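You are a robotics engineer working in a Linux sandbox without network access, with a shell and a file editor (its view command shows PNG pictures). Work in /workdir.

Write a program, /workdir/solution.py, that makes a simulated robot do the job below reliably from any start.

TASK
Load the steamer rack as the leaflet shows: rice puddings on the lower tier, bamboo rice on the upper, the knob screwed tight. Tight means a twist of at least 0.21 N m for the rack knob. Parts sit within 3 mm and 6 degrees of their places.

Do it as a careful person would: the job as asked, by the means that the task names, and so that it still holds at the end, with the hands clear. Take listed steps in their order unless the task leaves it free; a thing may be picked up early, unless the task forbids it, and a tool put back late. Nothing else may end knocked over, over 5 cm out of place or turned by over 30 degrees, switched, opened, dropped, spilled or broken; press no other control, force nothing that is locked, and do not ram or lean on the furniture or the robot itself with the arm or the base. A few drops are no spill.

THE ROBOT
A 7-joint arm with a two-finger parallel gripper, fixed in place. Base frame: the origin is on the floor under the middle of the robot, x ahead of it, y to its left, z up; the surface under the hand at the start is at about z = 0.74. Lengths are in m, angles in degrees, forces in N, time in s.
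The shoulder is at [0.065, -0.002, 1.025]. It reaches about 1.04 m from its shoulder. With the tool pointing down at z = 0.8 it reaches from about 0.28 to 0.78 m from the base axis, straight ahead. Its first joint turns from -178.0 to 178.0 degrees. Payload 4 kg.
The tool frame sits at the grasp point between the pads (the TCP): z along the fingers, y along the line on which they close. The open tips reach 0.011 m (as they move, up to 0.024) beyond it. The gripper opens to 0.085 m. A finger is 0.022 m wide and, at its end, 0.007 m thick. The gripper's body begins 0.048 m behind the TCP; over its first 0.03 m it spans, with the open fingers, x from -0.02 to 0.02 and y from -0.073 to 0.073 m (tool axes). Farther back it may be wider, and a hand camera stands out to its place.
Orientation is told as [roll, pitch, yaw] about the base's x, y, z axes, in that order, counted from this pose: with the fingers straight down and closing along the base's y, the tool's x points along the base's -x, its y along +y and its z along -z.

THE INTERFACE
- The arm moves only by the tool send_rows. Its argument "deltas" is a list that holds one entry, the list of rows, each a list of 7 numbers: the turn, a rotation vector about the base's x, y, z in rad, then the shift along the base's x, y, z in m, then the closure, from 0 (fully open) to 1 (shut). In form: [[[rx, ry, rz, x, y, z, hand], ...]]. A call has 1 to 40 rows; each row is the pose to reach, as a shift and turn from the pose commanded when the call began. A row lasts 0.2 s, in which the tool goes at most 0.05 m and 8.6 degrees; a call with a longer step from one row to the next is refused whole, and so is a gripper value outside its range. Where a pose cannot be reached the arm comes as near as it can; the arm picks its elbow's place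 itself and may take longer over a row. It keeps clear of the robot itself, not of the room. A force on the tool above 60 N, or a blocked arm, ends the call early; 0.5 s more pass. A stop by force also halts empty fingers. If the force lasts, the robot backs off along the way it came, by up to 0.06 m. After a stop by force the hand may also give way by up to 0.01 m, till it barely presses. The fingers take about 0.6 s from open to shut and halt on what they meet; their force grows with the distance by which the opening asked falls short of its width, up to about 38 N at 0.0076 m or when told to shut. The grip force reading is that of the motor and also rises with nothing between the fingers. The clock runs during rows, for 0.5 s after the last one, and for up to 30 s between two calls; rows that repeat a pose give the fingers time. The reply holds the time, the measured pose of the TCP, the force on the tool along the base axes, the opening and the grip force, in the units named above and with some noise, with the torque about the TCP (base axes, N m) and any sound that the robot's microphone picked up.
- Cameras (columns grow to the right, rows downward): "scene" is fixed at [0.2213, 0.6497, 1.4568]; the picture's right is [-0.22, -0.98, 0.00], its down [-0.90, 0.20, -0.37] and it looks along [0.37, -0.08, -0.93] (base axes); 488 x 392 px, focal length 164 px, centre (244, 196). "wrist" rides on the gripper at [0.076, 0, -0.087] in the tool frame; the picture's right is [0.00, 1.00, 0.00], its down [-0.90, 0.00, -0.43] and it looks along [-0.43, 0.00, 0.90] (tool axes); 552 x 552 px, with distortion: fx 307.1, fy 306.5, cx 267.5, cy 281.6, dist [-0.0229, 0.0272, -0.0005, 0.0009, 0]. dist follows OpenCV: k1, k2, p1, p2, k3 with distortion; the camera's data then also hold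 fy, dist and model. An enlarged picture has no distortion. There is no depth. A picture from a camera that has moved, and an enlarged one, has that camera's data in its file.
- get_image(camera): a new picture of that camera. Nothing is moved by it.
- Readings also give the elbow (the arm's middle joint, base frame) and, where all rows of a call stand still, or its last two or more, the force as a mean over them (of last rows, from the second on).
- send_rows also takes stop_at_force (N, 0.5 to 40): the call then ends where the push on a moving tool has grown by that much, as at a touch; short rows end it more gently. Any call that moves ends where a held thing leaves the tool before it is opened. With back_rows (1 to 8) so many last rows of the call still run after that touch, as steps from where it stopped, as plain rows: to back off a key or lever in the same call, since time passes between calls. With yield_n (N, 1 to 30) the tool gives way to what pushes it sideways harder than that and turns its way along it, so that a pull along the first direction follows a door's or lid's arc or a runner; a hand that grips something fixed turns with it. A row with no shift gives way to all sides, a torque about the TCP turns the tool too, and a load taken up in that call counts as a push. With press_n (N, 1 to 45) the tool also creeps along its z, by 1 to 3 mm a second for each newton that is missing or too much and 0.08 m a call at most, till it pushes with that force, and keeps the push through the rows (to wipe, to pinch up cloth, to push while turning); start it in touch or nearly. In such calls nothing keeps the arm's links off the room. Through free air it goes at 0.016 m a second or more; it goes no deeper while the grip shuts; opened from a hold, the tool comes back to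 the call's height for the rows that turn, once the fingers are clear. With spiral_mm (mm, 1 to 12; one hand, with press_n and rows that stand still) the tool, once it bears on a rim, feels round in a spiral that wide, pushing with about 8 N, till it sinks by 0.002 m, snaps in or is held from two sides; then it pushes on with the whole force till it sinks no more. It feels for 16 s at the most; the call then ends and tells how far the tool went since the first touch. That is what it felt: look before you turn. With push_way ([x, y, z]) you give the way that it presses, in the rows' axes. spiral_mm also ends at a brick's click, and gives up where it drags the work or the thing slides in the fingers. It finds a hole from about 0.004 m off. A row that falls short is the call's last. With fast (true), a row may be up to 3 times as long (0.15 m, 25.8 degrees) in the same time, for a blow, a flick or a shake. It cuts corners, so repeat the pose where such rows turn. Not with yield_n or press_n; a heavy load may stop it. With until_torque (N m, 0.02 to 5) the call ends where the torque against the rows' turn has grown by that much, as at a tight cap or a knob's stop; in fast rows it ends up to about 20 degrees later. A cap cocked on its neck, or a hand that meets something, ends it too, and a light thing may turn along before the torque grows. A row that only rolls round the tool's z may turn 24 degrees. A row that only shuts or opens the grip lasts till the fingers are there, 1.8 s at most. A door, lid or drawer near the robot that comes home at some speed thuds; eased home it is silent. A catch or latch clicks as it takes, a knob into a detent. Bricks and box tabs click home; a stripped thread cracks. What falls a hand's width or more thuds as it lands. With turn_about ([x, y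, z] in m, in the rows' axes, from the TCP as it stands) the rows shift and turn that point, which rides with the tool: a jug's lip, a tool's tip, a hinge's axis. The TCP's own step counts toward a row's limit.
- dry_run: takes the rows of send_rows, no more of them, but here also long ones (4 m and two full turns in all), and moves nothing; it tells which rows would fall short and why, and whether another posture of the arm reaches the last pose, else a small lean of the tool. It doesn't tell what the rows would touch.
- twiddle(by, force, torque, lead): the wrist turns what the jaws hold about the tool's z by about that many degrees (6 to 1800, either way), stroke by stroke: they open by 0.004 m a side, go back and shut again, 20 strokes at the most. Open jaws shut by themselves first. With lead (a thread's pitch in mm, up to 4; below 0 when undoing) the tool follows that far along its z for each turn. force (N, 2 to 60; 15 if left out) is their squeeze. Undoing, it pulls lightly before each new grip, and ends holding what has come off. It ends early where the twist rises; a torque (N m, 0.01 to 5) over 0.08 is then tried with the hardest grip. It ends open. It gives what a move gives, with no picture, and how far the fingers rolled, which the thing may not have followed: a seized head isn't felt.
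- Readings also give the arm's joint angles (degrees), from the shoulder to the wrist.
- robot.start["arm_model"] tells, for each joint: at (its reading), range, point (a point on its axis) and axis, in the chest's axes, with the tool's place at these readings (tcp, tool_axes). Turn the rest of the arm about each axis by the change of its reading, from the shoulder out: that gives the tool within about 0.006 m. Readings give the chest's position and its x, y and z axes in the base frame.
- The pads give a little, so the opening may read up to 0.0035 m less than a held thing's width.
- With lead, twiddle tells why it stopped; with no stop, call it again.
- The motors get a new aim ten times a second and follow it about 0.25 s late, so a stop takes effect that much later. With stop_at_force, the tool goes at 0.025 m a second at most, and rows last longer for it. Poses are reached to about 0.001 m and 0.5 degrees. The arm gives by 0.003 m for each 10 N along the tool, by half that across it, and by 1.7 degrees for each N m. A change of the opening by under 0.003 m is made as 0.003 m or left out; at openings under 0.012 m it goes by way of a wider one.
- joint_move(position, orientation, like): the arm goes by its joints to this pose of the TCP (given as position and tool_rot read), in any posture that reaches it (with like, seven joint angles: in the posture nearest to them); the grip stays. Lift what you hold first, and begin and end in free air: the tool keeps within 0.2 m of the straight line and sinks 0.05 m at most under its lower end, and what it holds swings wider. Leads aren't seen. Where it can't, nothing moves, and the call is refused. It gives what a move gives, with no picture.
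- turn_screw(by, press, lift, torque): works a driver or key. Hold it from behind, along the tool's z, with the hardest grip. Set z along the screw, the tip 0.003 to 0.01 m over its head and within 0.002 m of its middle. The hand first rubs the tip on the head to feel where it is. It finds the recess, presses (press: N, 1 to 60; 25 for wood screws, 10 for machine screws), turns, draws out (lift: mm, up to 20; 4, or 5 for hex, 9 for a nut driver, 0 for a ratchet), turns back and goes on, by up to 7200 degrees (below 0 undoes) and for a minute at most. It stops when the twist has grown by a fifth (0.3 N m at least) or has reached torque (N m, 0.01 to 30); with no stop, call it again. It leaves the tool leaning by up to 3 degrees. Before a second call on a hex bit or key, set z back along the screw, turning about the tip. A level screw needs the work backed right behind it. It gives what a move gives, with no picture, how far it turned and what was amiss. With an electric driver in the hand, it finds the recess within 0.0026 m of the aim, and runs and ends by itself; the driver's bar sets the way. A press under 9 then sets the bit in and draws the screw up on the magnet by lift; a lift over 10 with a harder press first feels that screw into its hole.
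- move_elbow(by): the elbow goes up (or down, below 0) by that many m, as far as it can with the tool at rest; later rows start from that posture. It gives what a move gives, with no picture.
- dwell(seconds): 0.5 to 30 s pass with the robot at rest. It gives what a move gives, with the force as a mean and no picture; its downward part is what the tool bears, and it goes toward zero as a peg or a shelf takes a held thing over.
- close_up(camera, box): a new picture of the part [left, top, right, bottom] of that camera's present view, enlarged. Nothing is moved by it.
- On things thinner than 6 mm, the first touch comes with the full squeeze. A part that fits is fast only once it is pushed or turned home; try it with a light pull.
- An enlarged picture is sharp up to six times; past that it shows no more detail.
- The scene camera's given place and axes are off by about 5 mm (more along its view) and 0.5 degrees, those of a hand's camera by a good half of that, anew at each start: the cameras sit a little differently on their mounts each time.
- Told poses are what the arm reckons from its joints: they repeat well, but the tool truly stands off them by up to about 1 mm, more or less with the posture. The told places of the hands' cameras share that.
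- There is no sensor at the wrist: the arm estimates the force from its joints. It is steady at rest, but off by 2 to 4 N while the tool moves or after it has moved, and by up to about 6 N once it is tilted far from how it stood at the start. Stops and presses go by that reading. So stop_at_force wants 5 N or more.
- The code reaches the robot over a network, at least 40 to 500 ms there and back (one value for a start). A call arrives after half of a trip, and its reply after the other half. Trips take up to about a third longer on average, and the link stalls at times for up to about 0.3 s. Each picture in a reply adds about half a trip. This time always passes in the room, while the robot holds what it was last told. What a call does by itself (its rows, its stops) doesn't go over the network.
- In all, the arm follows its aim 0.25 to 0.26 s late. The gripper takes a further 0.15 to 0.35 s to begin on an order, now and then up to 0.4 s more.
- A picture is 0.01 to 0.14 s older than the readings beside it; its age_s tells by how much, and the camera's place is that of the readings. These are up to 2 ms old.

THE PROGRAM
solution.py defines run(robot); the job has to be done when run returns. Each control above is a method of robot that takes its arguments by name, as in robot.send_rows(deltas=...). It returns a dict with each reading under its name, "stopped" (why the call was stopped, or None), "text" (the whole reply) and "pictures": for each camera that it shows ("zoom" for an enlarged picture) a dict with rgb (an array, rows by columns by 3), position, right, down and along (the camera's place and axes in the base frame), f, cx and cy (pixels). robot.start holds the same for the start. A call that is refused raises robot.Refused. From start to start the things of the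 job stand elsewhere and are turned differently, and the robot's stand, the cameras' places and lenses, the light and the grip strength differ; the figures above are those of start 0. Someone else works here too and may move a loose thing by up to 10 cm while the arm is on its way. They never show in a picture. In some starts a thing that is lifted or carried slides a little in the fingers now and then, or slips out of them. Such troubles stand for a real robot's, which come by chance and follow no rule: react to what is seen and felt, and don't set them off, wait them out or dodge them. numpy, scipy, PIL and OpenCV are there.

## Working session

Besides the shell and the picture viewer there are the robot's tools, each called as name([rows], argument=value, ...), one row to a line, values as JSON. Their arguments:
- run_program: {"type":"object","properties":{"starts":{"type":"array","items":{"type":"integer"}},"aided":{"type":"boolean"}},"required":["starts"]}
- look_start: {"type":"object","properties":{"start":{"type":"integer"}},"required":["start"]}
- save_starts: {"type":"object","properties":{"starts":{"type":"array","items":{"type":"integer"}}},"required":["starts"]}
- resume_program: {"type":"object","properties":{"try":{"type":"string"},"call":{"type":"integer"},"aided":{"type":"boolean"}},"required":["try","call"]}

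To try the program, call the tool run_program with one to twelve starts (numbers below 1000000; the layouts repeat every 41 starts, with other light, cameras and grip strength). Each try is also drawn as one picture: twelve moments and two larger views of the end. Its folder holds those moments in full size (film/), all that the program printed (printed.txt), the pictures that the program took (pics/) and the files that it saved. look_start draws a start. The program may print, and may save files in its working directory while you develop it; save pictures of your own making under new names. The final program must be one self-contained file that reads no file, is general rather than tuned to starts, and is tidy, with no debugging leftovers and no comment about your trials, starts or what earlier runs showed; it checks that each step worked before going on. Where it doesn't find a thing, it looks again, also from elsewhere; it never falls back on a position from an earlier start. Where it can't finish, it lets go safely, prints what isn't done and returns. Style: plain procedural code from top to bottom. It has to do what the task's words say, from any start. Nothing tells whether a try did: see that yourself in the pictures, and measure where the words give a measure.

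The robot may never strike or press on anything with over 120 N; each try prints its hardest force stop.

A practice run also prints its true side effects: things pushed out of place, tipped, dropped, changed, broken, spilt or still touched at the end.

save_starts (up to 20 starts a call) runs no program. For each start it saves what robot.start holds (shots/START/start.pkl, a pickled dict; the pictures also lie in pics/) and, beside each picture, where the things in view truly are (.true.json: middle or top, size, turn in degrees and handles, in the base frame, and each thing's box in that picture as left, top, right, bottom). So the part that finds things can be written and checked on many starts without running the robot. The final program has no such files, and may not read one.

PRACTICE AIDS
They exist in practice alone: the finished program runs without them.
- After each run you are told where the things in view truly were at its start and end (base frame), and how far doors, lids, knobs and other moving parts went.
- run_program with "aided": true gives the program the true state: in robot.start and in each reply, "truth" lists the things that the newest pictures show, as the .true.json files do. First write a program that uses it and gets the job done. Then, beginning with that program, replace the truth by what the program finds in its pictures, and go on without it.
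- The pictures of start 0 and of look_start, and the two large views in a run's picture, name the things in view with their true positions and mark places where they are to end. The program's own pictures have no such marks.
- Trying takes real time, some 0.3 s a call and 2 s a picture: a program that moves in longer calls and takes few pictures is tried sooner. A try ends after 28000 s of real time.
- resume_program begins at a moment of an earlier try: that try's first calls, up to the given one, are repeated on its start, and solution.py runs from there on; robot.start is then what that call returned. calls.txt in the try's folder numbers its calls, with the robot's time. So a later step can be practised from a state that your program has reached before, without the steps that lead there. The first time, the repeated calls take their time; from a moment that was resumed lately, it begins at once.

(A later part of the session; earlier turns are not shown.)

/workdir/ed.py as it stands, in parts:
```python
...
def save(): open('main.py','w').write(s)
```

```bash
cd /workdir; sed -n 400,720p solution.py
```

```text
                                     (jacobian.T * weight) @ miss - prior * total)
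        total += change
    field = edge_field(pic.rgb, np.ones(pic.rgb.shape[:2], bool))
    slack = np.maximum(0.3 * MM * pic.f / depth, 0.7)[:, None] * np.linspace(-1, 1, 5)
    twice = np.c_[across[:, 0] ** 2 - across[:, 1] ** 2, 2 * across.prod(1)]
    agreement = (sample(field, pixels[:, None] + slack[..., None] * across[:, None]) * twice[:, None]).sum(2).max(1)
    score = agreement[seen].sum() / max(seen.sum(), 0.2 * len(seen))
    return Part(part.kind, centre - axes @ pivot, axes, score)


def colour(pic, part, radius, z):
    """The median colour on a circle round a part; radius and height in mm."""
    around = np.array([level(a) for a in range(0, 360, 15)])
    pixels, _ = project(pic, part.at + (radius * around + z * UP) * MM @ part.axes.T)
    return np.median(sample(pic.rgb, pixels[None])[0], 0) + 2


def warmth(rgb):
    return (rgb[0] - rgb[2]) / (rgb[0] + rgb[2])


def looks_right(pic, part):
    """Whether the colours agree with the part that the edges suggest."""
    if part.kind == "cup":
        pudding, date = colour(pic, part, 14, 37), colour(pic, part, 6, 40)
        return warmth(pudding) > 0.03 and date[1] < 0.8 * pudding[1]
    if part.kind == "tube":
        rim, rice = colour(pic, part, 18.4, 51.7), colour(pic, part, 11, 48)
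        return warmth(rim) > 0.08 and warmth(rice) > 0.15 and rice[1] / rice[0] < rim[1] / rim[0]
    if part.kind == "spacer":
        rim, bore = colour(pic, part, 9.3, 40), colour(pic, part, 4, 37.5)
        return (warmth(rim) > 0.05 or warmth(bore) > 0.15) and rim[1] > 0.62 * rim[0] and bore[1] < 0.9 * rim[1]
    if part.kind == "knob":
        flank, ground = colour(pic, part, 13.5, 21), colour(pic, part, 32, 10)
        return flank[1] < 0.7 * ground[1] and abs(warmth(flank)) < 0.25 and warmth(ground) < 0.18
    return True


def locate(pic, guess, half, turn=6, rises=(0,), rise_slack=0.5 * MM, tilt_slack=0.01):
    """The best fit of a part within `half` of a guess; a tier may also have turned by `turn`.

    A cup or a tube that is free to tilt is also tried swung about the line between the pads.
    """
    cell = (0.8 if RADIUS[guess.kind] > 0.05 else 0.5) * MM
    yaws = np.arange(-turn, turn + 1, 2.0) if guess.kind == "tier" else (0,)
    fits = []
    for swing in range(-12, 13, 4) if guess.kind in FOOD and tilt_slack > 1 else (0,):
        axes = Rotation.from_rotvec(np.radians(swing) * pic.tool[:, 1]).as_matrix() @ guess.axes
        foot = guess.at + GRIP[guess.kind][1] * (guess.axes - axes)[:, 2]
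        for lift in rises:
            fits += search(pic, Part(guess.kind, foot + lift * UP, axes), half, cell, yaws, 4, 4 * cell)
    fits = [guess] + sorted(fits, key=lambda fit: -fit.score)[:4]
    return max((refine(pic, fit, rise_slack, tilt_slack) for fit in fits), key=lambda fit: fit.score)


# ---------------------------------------------------------------- finding the parts

def candidates(pic, kinds, middle, half):
    """All that might be parts of these kinds, standing within `half` of `middle`."""
    found = []
    for kind in kinds:
        big = RADIUS[kind] > 0.05
        foot = np.array([*middle[:2], S.table + (TRAY_FLOOR if kind in FOOD else 0)])
        yaws = np.arange(0, 72, 3.0) if kind == "tier" else (0,)
        found += search(pic, Part(kind, foot, np.eye(3)), half, (1.5 if big else 1.0) * MM, yaws,
                        COUNT[kind] + (1 if big else 8), RADIUS[kind])
    return [part for part in found if part.score > 0.4 and looks_right(pic, part)]


def adopt(found, kinds):
    """Make the best candidates that do not overlap the known loose parts of these kinds."""
    S.loose = [part for part in S.loose if part.kind not in kinds]
    for part in sorted(found, key=lambda part: (list(COUNT).index(part.kind), -part.score)):
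        if len(loose(part.kind)) < wanted(part.kind) and all(
                apart(part.at, other.at) > RADIUS[part.kind] + RADIUS[other.kind] - 8 * MM
                for other in S.loose + S.rack):
            S.loose.append(part)
    return all(len(loose(kind)) == wanted(kind) for kind in kinds)


def loose(kind):
    return [part for part in S.loose if part.kind == kind]


def wanted(kind):
    """How many parts of a kind are not in the rack yet."""
    return COUNT[kind] - sum(part.kind == kind for part in S.rack)


def survey(kinds):
    """Sweep the table with the camera until the parts of these kinds are all found."""
    set_gap(FULL_GAP)
    found = []
    for shift, height in ((0, 0.44), (16, 0.40), (-8, 0.39)):
        for out, bearing in ((0.38, 85), (0.62, 90), (0.62, 62), (0.38, 50), (0.62, 34),
                             (0.38, 15), (0.62, 6), (0.62, -22), (0.38, -20)):
            below = np.array([*SHOULDER[:2], S.table]) + out * level(bearing + shift)
            travel(viewpoint(below, height, 0, bearing + shift, -20), bearing + shift, -20)
            pic = take_picture([0, 0, S.frame[0], 0.62 * S.frame[1]])
            found += candidates(pic, kinds, below + 0.1 * level(bearing + shift), 0.36)
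            if adopt(found, kinds) and all(part.score > 0.65 for kind in kinds for part in loose(kind)):
                return
        if adopt(found, kinds):
            return
    raise Trouble("not found: " + ", ".join(kind for kind in kinds if len(loose(kind)) < wanted(kind)))


def calibrate(tier):
    """Find how the camera truly sits on the hand, and the table's height, from views of a tier."""
    views = []
    for turn, lean, height, back in ((110, POST_LEAN, 0.29, 0.21), (120, 0, 0.22, 0.05), (0, 0, 0.22, 0.05),
                                   (0, -20, 0.36, 0), (-120, 0, 0.22, 0.05), (-110, POST_LEAN, 0.29, 0.21)):
        heading = azimuth(tier.at) + turn
        travel(viewpoint(tier.at, height, back, heading, lean), heading, lean)
        pic = look(tier.at, 0.105)
        fit = locate(pic, tier, 0.03, rises=(-5 * MM, 0, 5 * MM), rise_slack=0.01, tilt_slack=2)
        if fit.score > 0.6:
            views.append((pic, fit))
    if len(views) < 5:
        return False

    def misfit(x):
        errors = [x[:3] / (5 * MM), x[3:6] / np.radians(0.5), [(x[8] - S.table) / (3 * MM)]]
        for pic, fit in views:
            turn = pic.axes @ Rotation.from_rotvec(x[3:6]).as_matrix() @ pic.axes.T
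            errors.append((pic.at + pic.axes @ x[:3] + turn @ (fit.at - pic.at) - x[6:9]) / (0.3 * MM))
            axes = turn @ fit.axes
            errors.append(np.array([*np.degrees(axes[:2, 2]), wrap(direction(axes[:, 0]) - x[9], 72)]) / 0.12)
        return np.concatenate(errors)

    start = np.array([*np.zeros(6), *views[0][1].at, direction(views[0][1].axes[:, 0])])
    best = least_squares(misfit, start, x_scale="jac")
    if np.sqrt(np.mean(best.fun ** 2)) > 3:
        return False
    S.camera_shift, S.camera_turn = best.x[:3], Rotation.from_rotvec(best.x[3:6]).as_matrix()
    S.table = best.x[8]
    return True


def find_parts():
    """Set the camera right on the nearer tier, then find all the parts."""
    for _ in range(3):
        survey(["tier"])
        if calibrate(min(loose("tier"), key=lambda tier: apart(tier.at, SHOULDER))):
            break
    else:
        raise Trouble("the views of a tier do not agree")
    survey(list(COUNT))
    S.pan = loose("pan")[0]
    S.loose.remove(S.pan)
    S.rack.append(S.pan)
    S.pan_stood = S.pan.at


def top_of_rack():
    """The uppermost of the wide parts in the rack: the pan, a tier or the hood."""
    return [part for part in S.rack if RADIUS[part.kind] > 0.05][-1]


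def follow(part, fit):
    """Take note that a part of the rack was seen at a new pose; the rest has gone along."""
    shift = (fit.at - part.at) * [1, 1, 0]
    for other in S.rack:
        other.at = other.at + shift
    part.at, part.axes = fit.at, fit.axes


def fit_top(pic, half):
    """Take the pose of the rack's top from a picture, if it shows; an uneven load tilts a tier."""
    top = top_of_rack()
    guesses = (top, Part(top.kind, top.at, spin(direction(top.axes[:, 0]))))
    fit = max((locate(pic, guess, half, rise_slack=1 * MM, tilt_slack=0.01 if top is S.pan else 2)
               for guess in guesses), key=lambda fit: fit.score)
    if fit.score > 0.6:
        follow(top, fit)
    return fit.score > 0.6


def find_rack():
    """With an empty hand, look for the rack from above, also from other sides."""
    top = top_of_rack()
    known = Part(top.kind, top.at, top.axes)
    for turn in (0, 90, -90):
        heading = azimuth(known.at) + turn
        travel(viewpoint(S.pan.at, 0.46, 0, heading, -20), heading, -20)
        pic = look(known.at, 0.21)
        yaws = np.arange(-36, 36, 2.0) if top.kind == "tier" else (0,)
        for guess in [known] + search(pic, known, 0.13, 1.2 * MM, yaws, 3, 0.02):
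            follow(top, guess)
            if fit_top(pic, 4 * MM):
                return
        follow(top, known)
    raise Trouble("the rack was not found")


# ---------------------------------------------------------------- room for the hand

@lru_cache
def hand_points(gap):
    """Points on the outside of the hand, in the tool's frame."""
    tip, side = fingertips(gap) / MM, gap / 2 / MM
    points = [(x, y, z) for x0, x1, half, z0, z1 in HAND_BOXES for x in np.linspace(x0, x1, 5)
              for y in np.linspace(-half, half, half // 5 + 2) for z in np.linspace(z0, z1, 3)]
    points += [(x, sign * (side + out), tip - back) for x in (-11, 0, 11) for sign in (-1, 1)
               for out, back in ((0, 0), (7, 0), (10, 20), (22, 35))]
    points += [(*(radius * level(a)[:2]), z) for radius, z0, z1 in HAND_BARRELS
               for a in range(0, 360, 12) for z in np.linspace(z0, z1, 7)]
    return np.array(points) * MM


def clearance(point, axes, gap, ignored):
    """How near the hand comes to the parts, and to the leaflet that leans behind them."""
    hand = point + hand_points(gap) @ axes.T
    columns = np.array([(*part.at[:2], radius * MM, part.at[2] + top * MM) for part in S.loose + S.rack
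                        if part not in ignored for radius, top in OUTLINE[part.kind]])
    sideways = np.linalg.norm(hand[:, None, :2] - columns[:, :2], axis=2) - columns[:, 2]
    limit = max(apart(S.pan.at, SHOULDER) + 0.11, apart(point, SHOULDER) + 0.045)
    behind = limit + 0.3 * (hand[:, 2] - S.table) - np.linalg.norm(hand[:, :2] - SHOULDER[:2], axis=1)
    return min(np.maximum(sideways, hand[:, 2:] - columns[:, 3]).min(), behind.min())


def strain(point, axes):
    """How far a pose lies outside of what the arm does with ease; 0 within."""
    wrist = point - WRIST_TO_TCP * axes[:, 2] - SHOULDER
    length = np.linalg.norm(wrist)
    slope = np.arcsin(wrist[2] / length) - np.arccos(
        np.clip((FOREARM ** 2 + length ** 2 - UPPER_ARM ** 2) / (2 * FOREARM * length), -1, 1))
    forearm = np.cos(slope) * level(direction(wrist)) + np.sin(slope) * UP
    bend = np.degrees(np.arccos(forearm @ axes[:, 2]))
    return sum(max(0, excess) for excess in (
        3 * (length - REACH) / MM, (length - REACH) / MM / 10 + 1.5, (0.29 - length) / MM / 2, 25 - bend, bend - 105))


def merit(part, heading, lean, lift, ignored):
    """How well the hand can hold a part where it stands, and go up by `lift` from there."""
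    point, axes = grip_point(part, heading, lean), tool_axes(heading, lean)
    room = clearance(point, axes, GRIP[part.kind][0] + OPENING, ignored)
    return min(room / MM, 3 * room / MM, 15) - max(strain(point, axes), strain(point + lift * UP, axes))


# ---------------------------------------------------------------- taking and carrying

def grip_point(part, heading, lean):
    """Where the TCP is when the fingers hold a part as they should."""
    width, height, beyond = GRIP[part.kind]
    return part.at + height * part.axes[:, 2] - (fingertips(width) - beyond) * tool_axes(heading, lean)[:, 2]


def in_hand():
    """The held part as it hangs just now."""
    return Part(S.held.kind, S.at + S.axes @ S.held.at, S.axes @ S.held.axes)


def hold(part):
    """Take note of how a part sits in the fingers."""
    S.held = Part(part.kind, S.axes.T @ (part.at - S.at), S.axes.T @ part.axes)


def carry_point(place, heading, lean):
    """Where the TCP is when the held part's foot is at a place."""
    return place - tool_axes(heading, lean) @ S.held.at


def look_at(part, margin=0.02):
    return look(part.at + HEIGHT[part.kind] / 2 * UP, max(RADIUS[part.kind], HEIGHT[part.kind] / 2) + margin)


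def descend(part, height, heading, lean):
    """Go down gently until the open fingers are this high above their hold on a part."""
    if not move(grip_point(part, heading, lean) + height * UP, heading, lean, step=0.004, guard=7):
        raise Trouble(f"the hand met something on its way down to the {part.kind}")


def approach(part, heading, lean):
    """Bring the open fingers above a part, and see twice on the way down just where it stands."""
    set_gap(GRIP[part.kind][0] + OPENING)
    travel(grip_point(part, heading, lean) + 0.07 * UP, heading, lean)
    for height in (0.03, 0):
        pic = look_at(part)
        fit = locate(pic, part, 0.012, rise_slack=1 * MM)
        if fit.score < 0.5 or height and not looks_right(pic, fit):
            raise Trouble(f"the {part.kind} is not where it was")
        part.at, part.axes = fit.at, fit.axes
        descend(part, height, heading, lean)


def grasp(part):
    """Close the fingers on a part that stands between them."""
    set_gap(0)
    if abs(S.gap - GRIP[part.kind][0]) > 6 * MM:
        raise Trouble(f"the fingers missed the {part.kind}")
    hold(part)


def pick(part, heading, lean):
    """Take a loose part and lift it."""
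    approach(part, heading, lean)
    grasp(part)
    S.loose.remove(part)
    S.origin = (part, heading, lean)
    go(S.at + 0.02 * UP, heading, lean)


def check_grip():
    """See how the held part sits in the fingers now."""
    part = in_hand()
    fit = locate(look_at(part, 0.012), part, 6 * MM, turn=36, rises=np.arange(0, -13, -3) * MM,
                 rise_slack=3 * MM, tilt_slack=2)
    if fit.score > 0.45:
        hold(fit)


def set_down(place, heading, lean):
    """Lower the held part gently until it rests at about this place; tells where its foot got to."""
    move(carry_point(place + 4 * MM * UP, heading, lean), heading, lean, step=0.006, guard=8)
    move(carry_point(place - 3 * MM * UP, heading, lean), heading, lean, step=0.0012, guard=5)
    return in_hand()


def release(opening):
    width, S.held = S.gap, None
```

```bash
cd /workdir; sed -n 720,1015p solution.py
```

```text
    width, S.held = S.gap, None
    set_gap(width + opening)


def let_go():
    """Free the hand: what it holds goes back to where it came from."""
    if S.held:
        part, heading, lean = S.origin
        travel(carry_point(part.at + 0.03 * UP, heading, lean), heading, lean)
        set_down(part.at, heading, lean)
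        release(OPENING)
        S.loose.append(part)
    elif S.closure == 1:
        set_gap(S.gap + OPENING)
    rise(S.table + TRAVEL)


def carry_over_rack(heading, lean):
    """Bring the held part above the post, and see where the rack is and how the part hangs."""
    travel(np.array([*S.pan.at[:2], S.table + TRAVEL]), heading, lean)
    if not fit_top(look_at(top_of_rack()), 0.02):
        raise Trouble("the rack is not where it was")
    check_grip()


def seen_near(expected):
    """A part that was just put down, as a picture shows it."""
    return locate(look_at(expected), expected, 10 * MM, turn=36, rises=(0, 5 * MM, -5 * MM), rise_slack=3 * MM,
                  tilt_slack=5 if expected.kind in FOOD else 2)


def in_place(fit, place):
    return (fit.score > 0.55 and apart(fit.at, place) < 3.5 * MM and -5 * MM < fit.at[2] - place[2] < 4 * MM
            and tilt_of(fit.axes) < 6)


def draw_near(kind):
    """If the pan stands too far out for the arm, slide it a little toward the robot by its post."""
    pull = min(apart(S.pan.at, SHOULDER) - FAR, 0.04 - apart(S.pan.at, S.pan_stood))
    if pull < 8 * MM:
        return
    places = [S.pan.at - pull * level(azimuth(S.pan.at) + turn) for turn in (0, 12, -12, 24, -24)]
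    place = max(places, key=lambda at: min(
        [0.01] + [apart(at, part.at) - RADIUS[kind] - RADIUS[part.kind] for part in S.loose]))
    heading = max((azimuth(S.pan.at) + turn for turn in (135, -135, 150, -150, 120, -120)),
                  key=lambda heading: merit(S.pan, heading, POST_LEAN, 0.2, [S.pan]))
    approach(S.pan, heading, POST_LEAN)
    grasp(S.pan)
    arrived = move(S.at + (place - S.pan.at) * [1, 1, 0], heading, POST_LEAN, step=0.004, guard=15)
    S.pan.at = np.array([*in_hand().at[:2], S.pan.at[2]])
    release(OPENING)
    if not arrived:
        raise Trouble("the pan does not slide")


# ---------------------------------------------------------------- parts that go onto the post

def next_foot(kind):
    """Where the foot of the next part on the post comes to lie."""
    below = [part for part in S.rack if part.kind in ("tier", "spacer", "hood")]
    top = COLLAR + sum(HEIGHT[part.kind] - SKIRT.get(part.kind, 0) for part in below)
    return np.array([*S.pan.at[:2], S.table + top - SKIRT.get(kind, 0)])


def plan_threading(kind):
    """Which part to take, and the hand's headings at the part and at the post."""
    target, plans = Part(kind, next_foot(kind), np.eye(3)), []
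    tiers = [direction(part.axes[:, 0]) for part in S.rack if part.kind == "tier"]
    yaw = tiers[0] if tiers else azimuth(S.pan.at) + 180

    def options(part, side, lift, ignored):
        return [(azimuth(part.at) + side * turn,
                 merit(part, azimuth(part.at) + side * turn, POST_LEAN, lift, ignored) - abs(turn - 130) / 30)
                for turn in range(69, 166, 3)]

    for side in (1, -1):
        at_post = options(target, side, S.table + TRAVEL - 0.03 - target.at[2],
                          [part for part in S.rack if part.kind in ("pan", "spacer")])
        for part in loose(kind):
            for take, first in options(part, side, 0.07, [part]):
                for put, second in at_post:
                    askew = wrap(direction(part.axes[:, 0]) + put - take - yaw, 72) if kind == "tier" else 0
                    if abs(askew) <= 1.5:
                        plans.append((min(first, second) + (first + second) / 10, part, take, put - askew))
    return max(plans, key=lambda plan: plan[0])[1:]


def find_pan(heading):
    """Look at the pan's rim as the hand will stand at the post, unless a wide part in the hand hides it."""
    travel(S.pan.at * [1, 1, 0] + 0.11 * level(heading) + (S.table + TRAVEL) * UP, heading, POST_LEAN)
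    pic = look(S.pan.at + 0.02 * UP, 0.11)
    if S.held and shown(pic, S.pan).mean() < 0.2:
        return
    fit = locate(pic, S.pan, 0.02)
    if fit.score < 0.55:
        raise Trouble("the pan is not where it was")
    follow(S.pan, fit)


def lower_over_post(axis, depth, heading, lean):
    """Bring the held part's bore over the post's tip, and down by more than `depth`."""
    tip = np.array([*axis[:2], S.table + POST_TOP])
    for ahead, aside in ((0, 0), (1.5, 0), (-1.5, 0), (0, 1.5), (0, -1.5), (3, 0), (-3, 0)):
        aim = tip + (ahead * level(heading) + aside * level(heading + 90)) * MM
        settle(carry_point(aim + 6 * MM * UP, heading, lean), heading, lean)
        move(carry_point(aim - (depth + 6 * MM) * UP, heading, lean), heading, lean, step=depth / 9, guard=5.5)
        if in_hand().at[2] < tip[2] - depth:
            return
        go(S.at + (tip[2] + 0.02 - in_hand().at[2]) * UP, heading, lean)
        check_grip()
    raise Trouble(f"the {S.held.kind} does not go onto the post")


def thread(kind):
    """Put a tier, a spacer or the hood onto the post and lower it all the way."""
    part, take, heading = plan_threading(kind)
    if kind != "spacer":
        find_pan(heading)
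    pick(part, take, POST_LEAN)
    find_pan(heading)
    check_grip()
    lower_over_post(S.pan.at, 28 * MM, heading, POST_LEAN)
    foot = next_foot(kind)
    expected = Part(kind, foot, spin(direction(set_down(foot, heading, POST_LEAN).axes[:, 0])))
    release(OPENING)
    for _ in range(3):
        go(np.array([*S.at[:2], min(S.at[2] + 0.07, S.table + TRAVEL)]), heading, POST_LEAN)
        fit = seen_near(expected)
        if in_place(fit, foot):
            return S.rack.append(fit)
    raise Trouble(f"the {kind} is not seen in its place")


# ---------------------------------------------------------------- puddings and bamboo rice

def seat(number):
    """The middle of a seat on the uppermost tier."""
    tier = top_of_rack()
    return tier.at + tier.axes @ (SEAT_RADIUS * level(72 * number) + PLATE * UP)


def plan_seating(kind):
    """Which part goes to which seat, with the hand's two headings and its lean."""
    free = [n for n in range(5) if all(part.kind != kind or apart(part.at, seat(n)) > 0.03 for part in S.rack)]
    number = max(free, key=lambda n: apart(seat(n), SHOULDER))
    part = min(loose(kind), key=lambda part: apart(part.at, SHOULDER))
    target, outward, plans = Part(kind, seat(number), np.eye(3)), direction(seat(number) - S.pan.at), []
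    for lean in range(-12, 17, 4):
        turns = wrap(outward + np.arange(-56, 57, 4) - azimuth(target.at))
        second, put = max((merit(target, put, lean, HOVER, []), put)
                          for put in azimuth(target.at) + turns[abs(turns) <= 160])
        side = np.sign(put - azimuth(target.at))
        first, take = max((merit(part, azimuth(part.at) + turn, lean, 0.07, [part]) - abs(turn - 140 * side) / 150,
                           azimuth(part.at) + turn) for turn in range(-160, 161, 8))
        plans.append((min(first, second) + (first + second) / 10 - abs(lean) / 4, take, put, lean))
    return (part, number, *max(plans)[1:])


def lower_into_seat(number, heading, lean):
    """From just above a seat, set the held part into it; tells how it is then seen to stand."""
    kind = S.held.kind
    settle(carry_point(seat(number) + HOVER * UP, heading, lean), heading, lean)
    fit_top(look_at(top_of_rack(), 0), 4 * MM)
    check_grip()
    settle(carry_point(seat(number) + 12 * MM * UP, heading, lean), heading, lean)
    move(carry_point(seat(number), heading, lean), heading, lean, step=0.002, guard=6)
    release(9 * MM)
    go(S.at + HOVER * UP, heading, lean)
    return seen_near(Part(kind, seat(number), np.eye(3)))


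def load(kind):
    """Set a pudding or a tube into a free seat, and set it anew if it rides on the seat's ring."""
    part, number, take, heading, lean = plan_seating(kind)
    pick(part, take, lean)
    carry_over_rack(heading, lean)
    aside = 0.055 * level(heading)
    entry = carry_point(seat(number) + HOVER * UP + aside, heading, lean)
    travel(entry, heading, lean)
    try:
        for attempt in range(4):
            if attempt:
                go(grip_point(part, heading, lean) + HOVER * UP, heading, lean)
                descend(part, 0, heading, lean)
                grasp(part)
                go(S.at + HOVER * UP, heading, lean)
            part = lower_into_seat(number, heading, lean)
            if in_place(part, seat(number)):
                return S.rack.append(part)
        raise Trouble(f"the {kind} does not sit in its seat")
    finally:
        rise(entry[2])
        go(S.at + aside, heading, lean)


# ---------------------------------------------------------------- the knob

def set_on_post(knob, heading):
    """Bring the knob onto the start of the post's thread; the fingers stay shut on it."""
    turn = max(range(-160, 161, 8), key=lambda turn: merit(knob, azimuth(knob.at) + turn, 0, 0.07, [knob])
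               - abs(abs(turn) - 100) / 100)
    pick(knob, azimuth(knob.at) + turn, 0)
    carry_over_rack(heading, 0)
    hood = top_of_rack()
    lower_over_post(hood.at + HEIGHT["hood"] * hood.axes[:, 2], 7 * MM, heading, 0)
    S.rack.append(in_hand())


def tighten(knob, heading):
    """Turn the knob by half turns in the middle of the wrist's range, until its twist stops two in a row."""
    middle, offset = S.at, knob.at[2] - S.at[2]
    S.held, stops = None, 0
    for _ in range(30):
        reply = note(S.robot.twiddle(by=180, force=15, torque=TWIST, lead=1))
        S.closure, knob.at[2] = 1 - S.gap / FULL_GAP, S.at[2] + offset
        if reply["stopped"] and "twist" not in reply["stopped"]:
            raise Trouble(reply["stopped"])
        stops = stops + 1 if reply["stopped"] else 0
        if stops == 2:
            return
        go(np.array([*middle[:2], S.at[2]]), heading, 0)
    raise Trouble("the knob does not get tight")


def screw_on(kind):
    """Set the knob onto the thread, turn it tight, and see that it has come down onto the hood."""
    heading = azimuth(S.pan.at) + 90
    if wanted(kind):
        set_on_post(loose(kind)[0], heading)
    else:
        approach(S.rack[-1], heading, 0)
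        grasp(S.rack[-1])
    tighten(S.rack[-1], heading)
    foot = np.array([*top_of_rack().at[:2], next_foot(kind)[2]])
    for turn in (90, 0, -90):
        travel(foot + 0.1 * UP, azimuth(foot) + turn, 0)
        if in_place(seen_near(Part(kind, foot, np.eye(3))), foot):
            return
    raise Trouble("the knob is not seen in its place")


# ---------------------------------------------------------------- the job

def begin(robot):
    """Start from the robot's first readings."""
    start = robot.start
    S.robot, S.held, S.closure, S.table = robot, None, 0.0, 0.74
    note(start)
    wrist = start["pictures"]["wrist"]
    S.mount = S.axes.T @ (wrist["position"] - S.at)
    S.mount_axes = S.axes.T @ Rotation.from_matrix(
        np.array([wrist["right"], wrist["down"], wrist["along"]]).T).as_matrix()
    S.focal, S.principal = wrist["f"], np.array([wrist["cx"], wrist["cy"]])
    S.frame = np.array(wrist["rgb"].shape[1::-1])
    S.camera_shift, S.camera_turn = np.zeros(3), np.eye(3)
    S.loose, S.rack = [], []


def insist(step, kind):
    """Do a step; after a trouble, free the hand, find the things anew and try again."""
    for attempt in range(5):
        try:
            if attempt:
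                let_go()
                find_rack()
                survey([kind] if attempt == 1 and wanted(kind) else [other for other in COUNT if wanted(other)])
            return step(kind)
        except Trouble as trouble:
            print(f"{kind}: {trouble}")
    raise Trouble(f"gave up on the {kind}")


def withdraw():
    """Put back what the hand still holds and take the hand away from the rack."""
    try:
        let_go()
        travel(SHOULDER + 0.33 * level(azimuth(S.at)) + 0.08 * UP, azimuth(S.at), 0)
    except (Trouble, S.robot.Refused) as trouble:
        print(f"The hand could not be withdrawn: {trouble}")


STEPS = ([(draw_near, "pan"), (thread, "tier")] + 5 * [(load, "cup")] + [(thread, "spacer"), (thread, "tier")]
         + 5 * [(load, "tube")] + [(thread, "spacer"), (thread, "hood"), (screw_on, "knob")])


def run(robot):
    begin(robot)
    try:
        find_parts()
        for step, kind in STEPS:
            insist(step, kind)
        print("The rack is loaded and its knob is tight.")
    except (Trouble, robot.Refused) as trouble:
        missing = [f"{wanted(kind)} x {kind} not in place" for kind in COUNT if kind != "pan" and wanted(kind)]
        print(f"Not done ({trouble}): " + ", ".join(missing + ["the knob not known to be tight."]))
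    withdraw()
```

```bash
cd /workdir; python -c "
from PIL import Image, ImageDraw
import glob
fs=sorted(glob.glob('runs/025_start*/film.png'))
im=Image.open(fs[0]); print(im.size)
"
```

```text
(1280, 1000)
```

View /workdir/runs/025_start217/film.png

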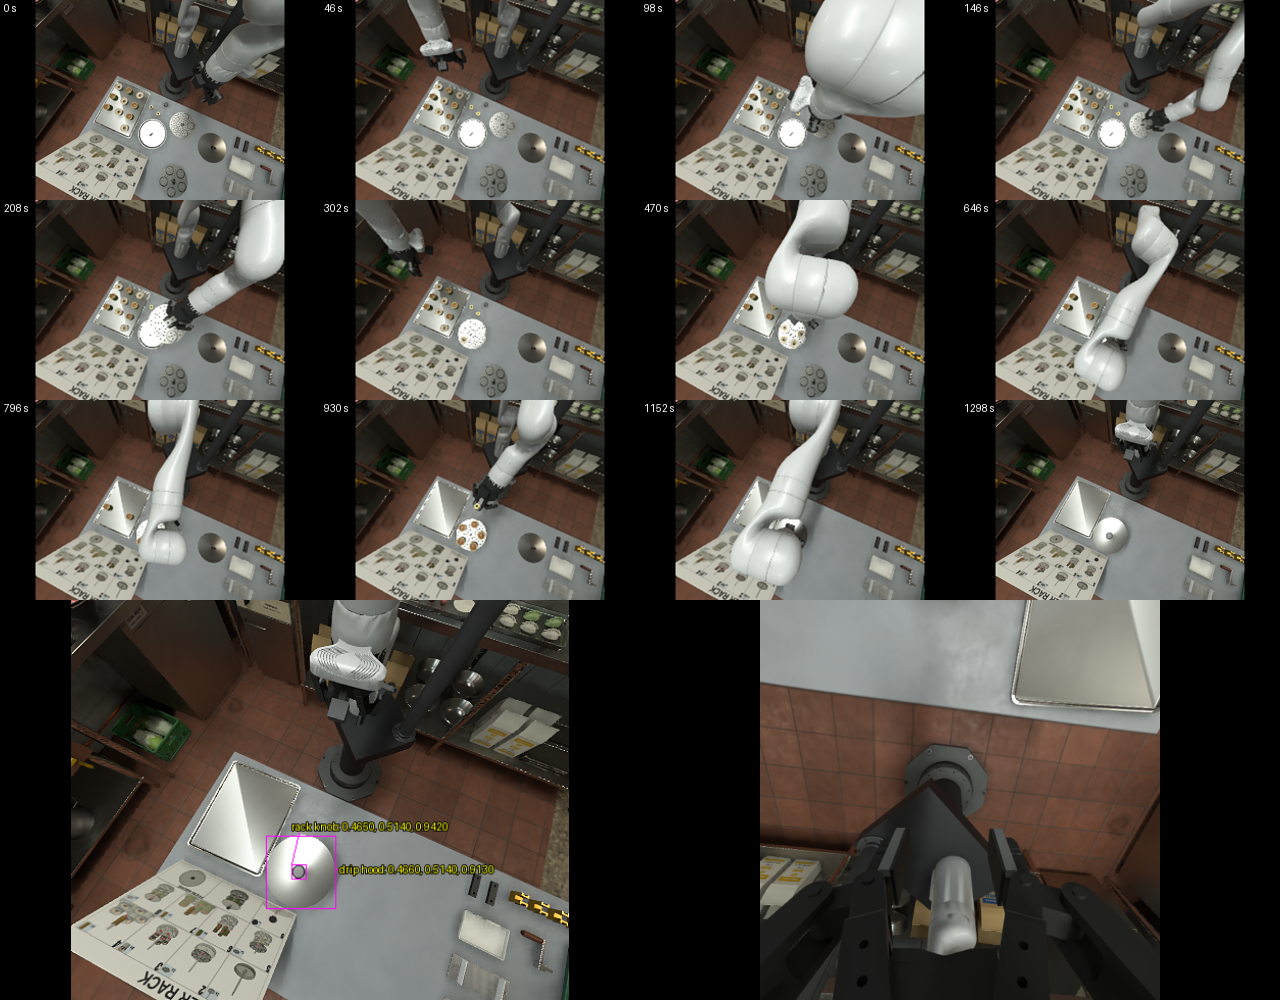

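```bash
cd /workdir; python -c "
from PIL import Image, ImageDraw
import glob
fs=sorted(glob.glob('runs/025_start*/film.png'))
W,H=500,400
out=Image.new('RGB',(W*4,H*3))
for i,f in enumerate(fs):
    im=Image.open(f).convert('RGB').crop((70,600,570,1000))
    ImageDraw.Draw(im).text((5,5),f.split('/')[1],fill=(255,255,0))
    out.paste(im,((i%4)*W,(i//4)*H))
out.save('tmp/ends025.png')
"; for d in runs/025_*; do cmp $d/solution.py solution.py && echo "$d same; $(grep -c twiddle $d/calls.txt) twiddles"; done; grep twiddle runs/025_start217/calls.txt | tail -3 | cut -c1-300
```

```text
runs/025_start205 same; 13 twiddles
runs/025_start207 same; 14 twiddles
runs/025_start210 same; 13 twiddles
runs/025_start211 same; 14 twiddles
runs/025_start215 same; 14 twiddles
runs/025_start217 same; 14 twiddles
runs/025_start218 same; 14 twiddles
runs/025_start219 same; 13 twiddles
runs/025_start222 same; 14 twiddles
runs/025_start226 same; 13 twiddles
runs/025_start234 same; 13 twiddles
runs/025_start241 same; 13 twiddles
534 1256.8 s twiddle
536 1276.9 s twiddle
538 1290.4 s twiddle
```

View /workdir/tmp/ends025.png

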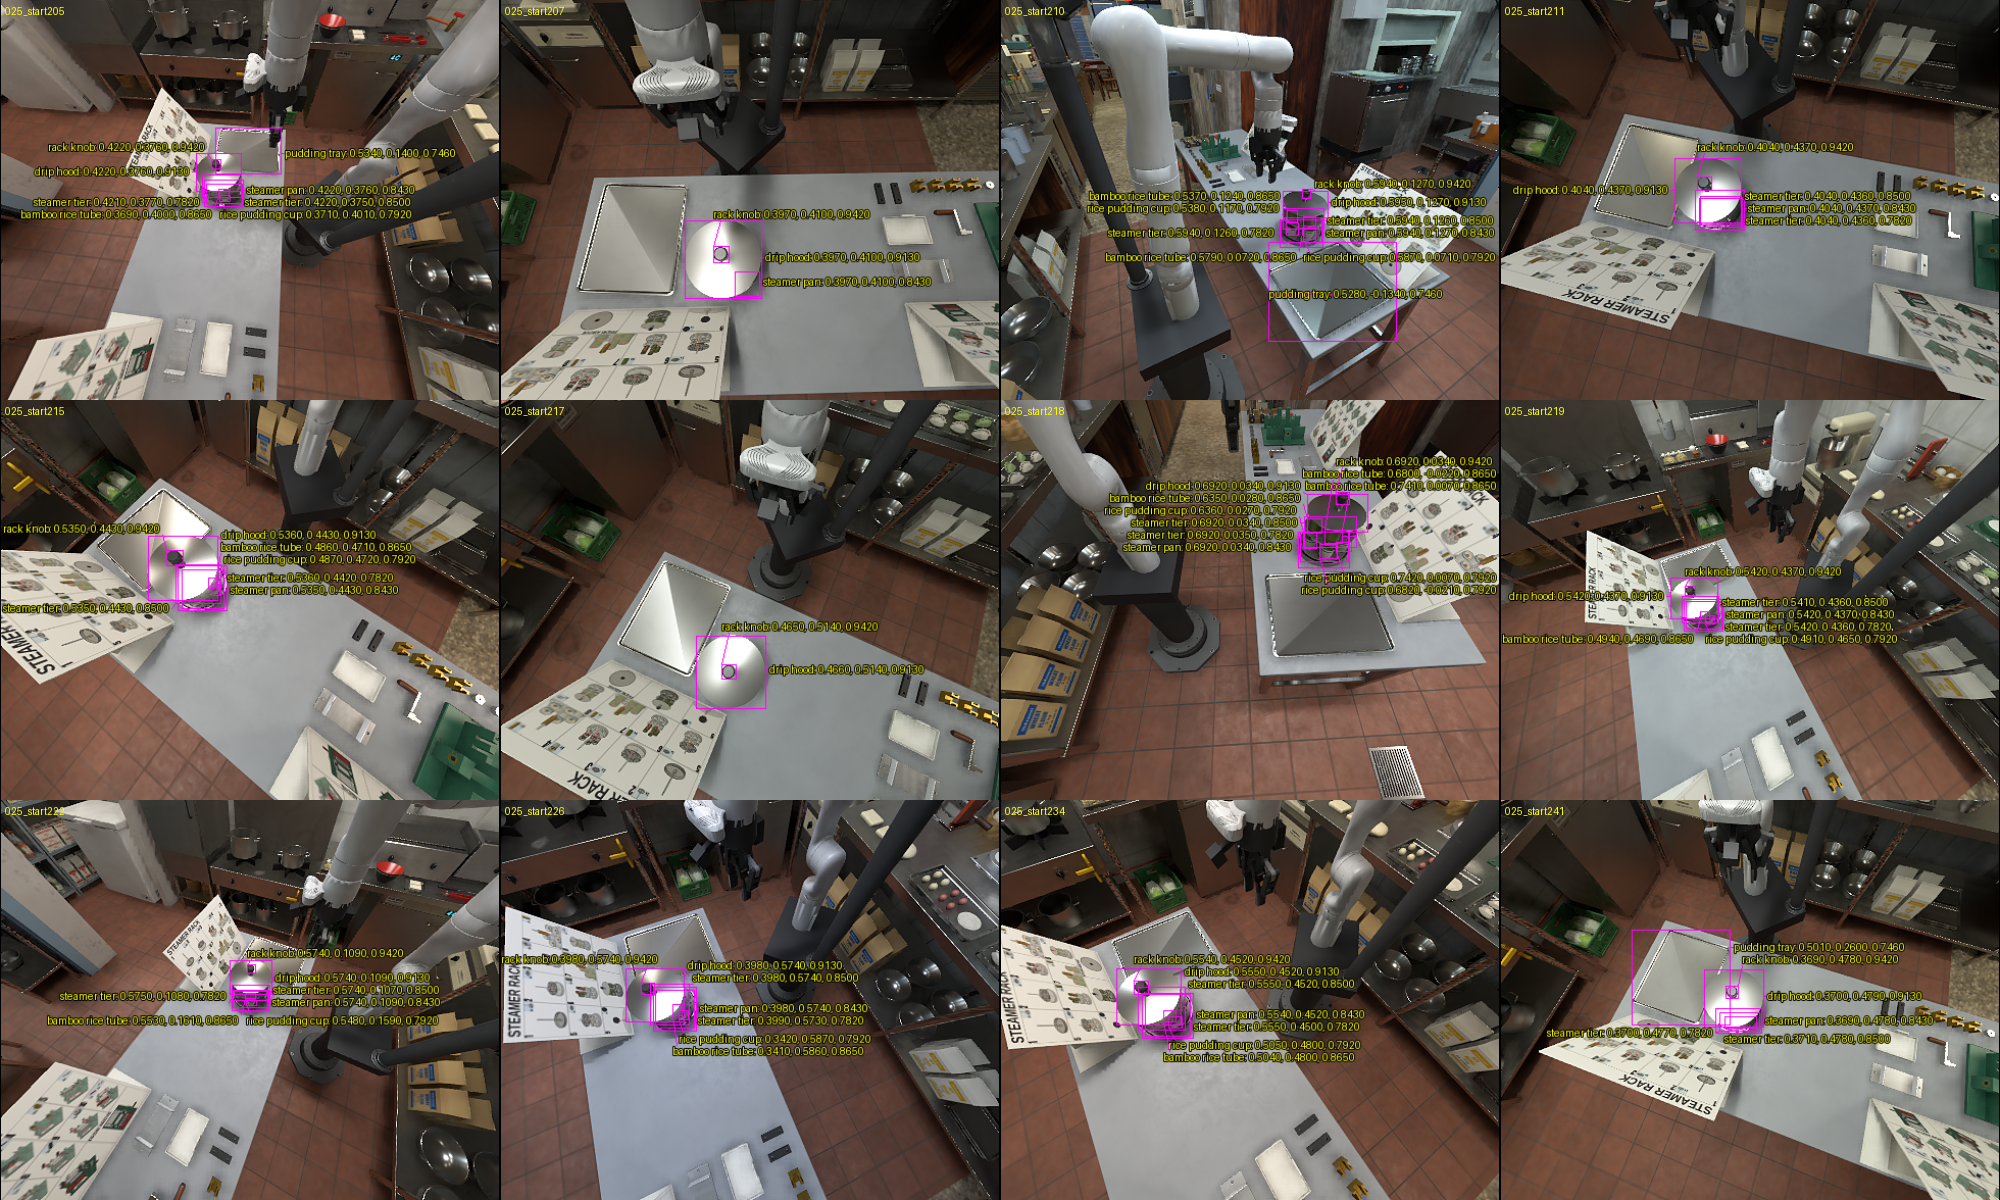

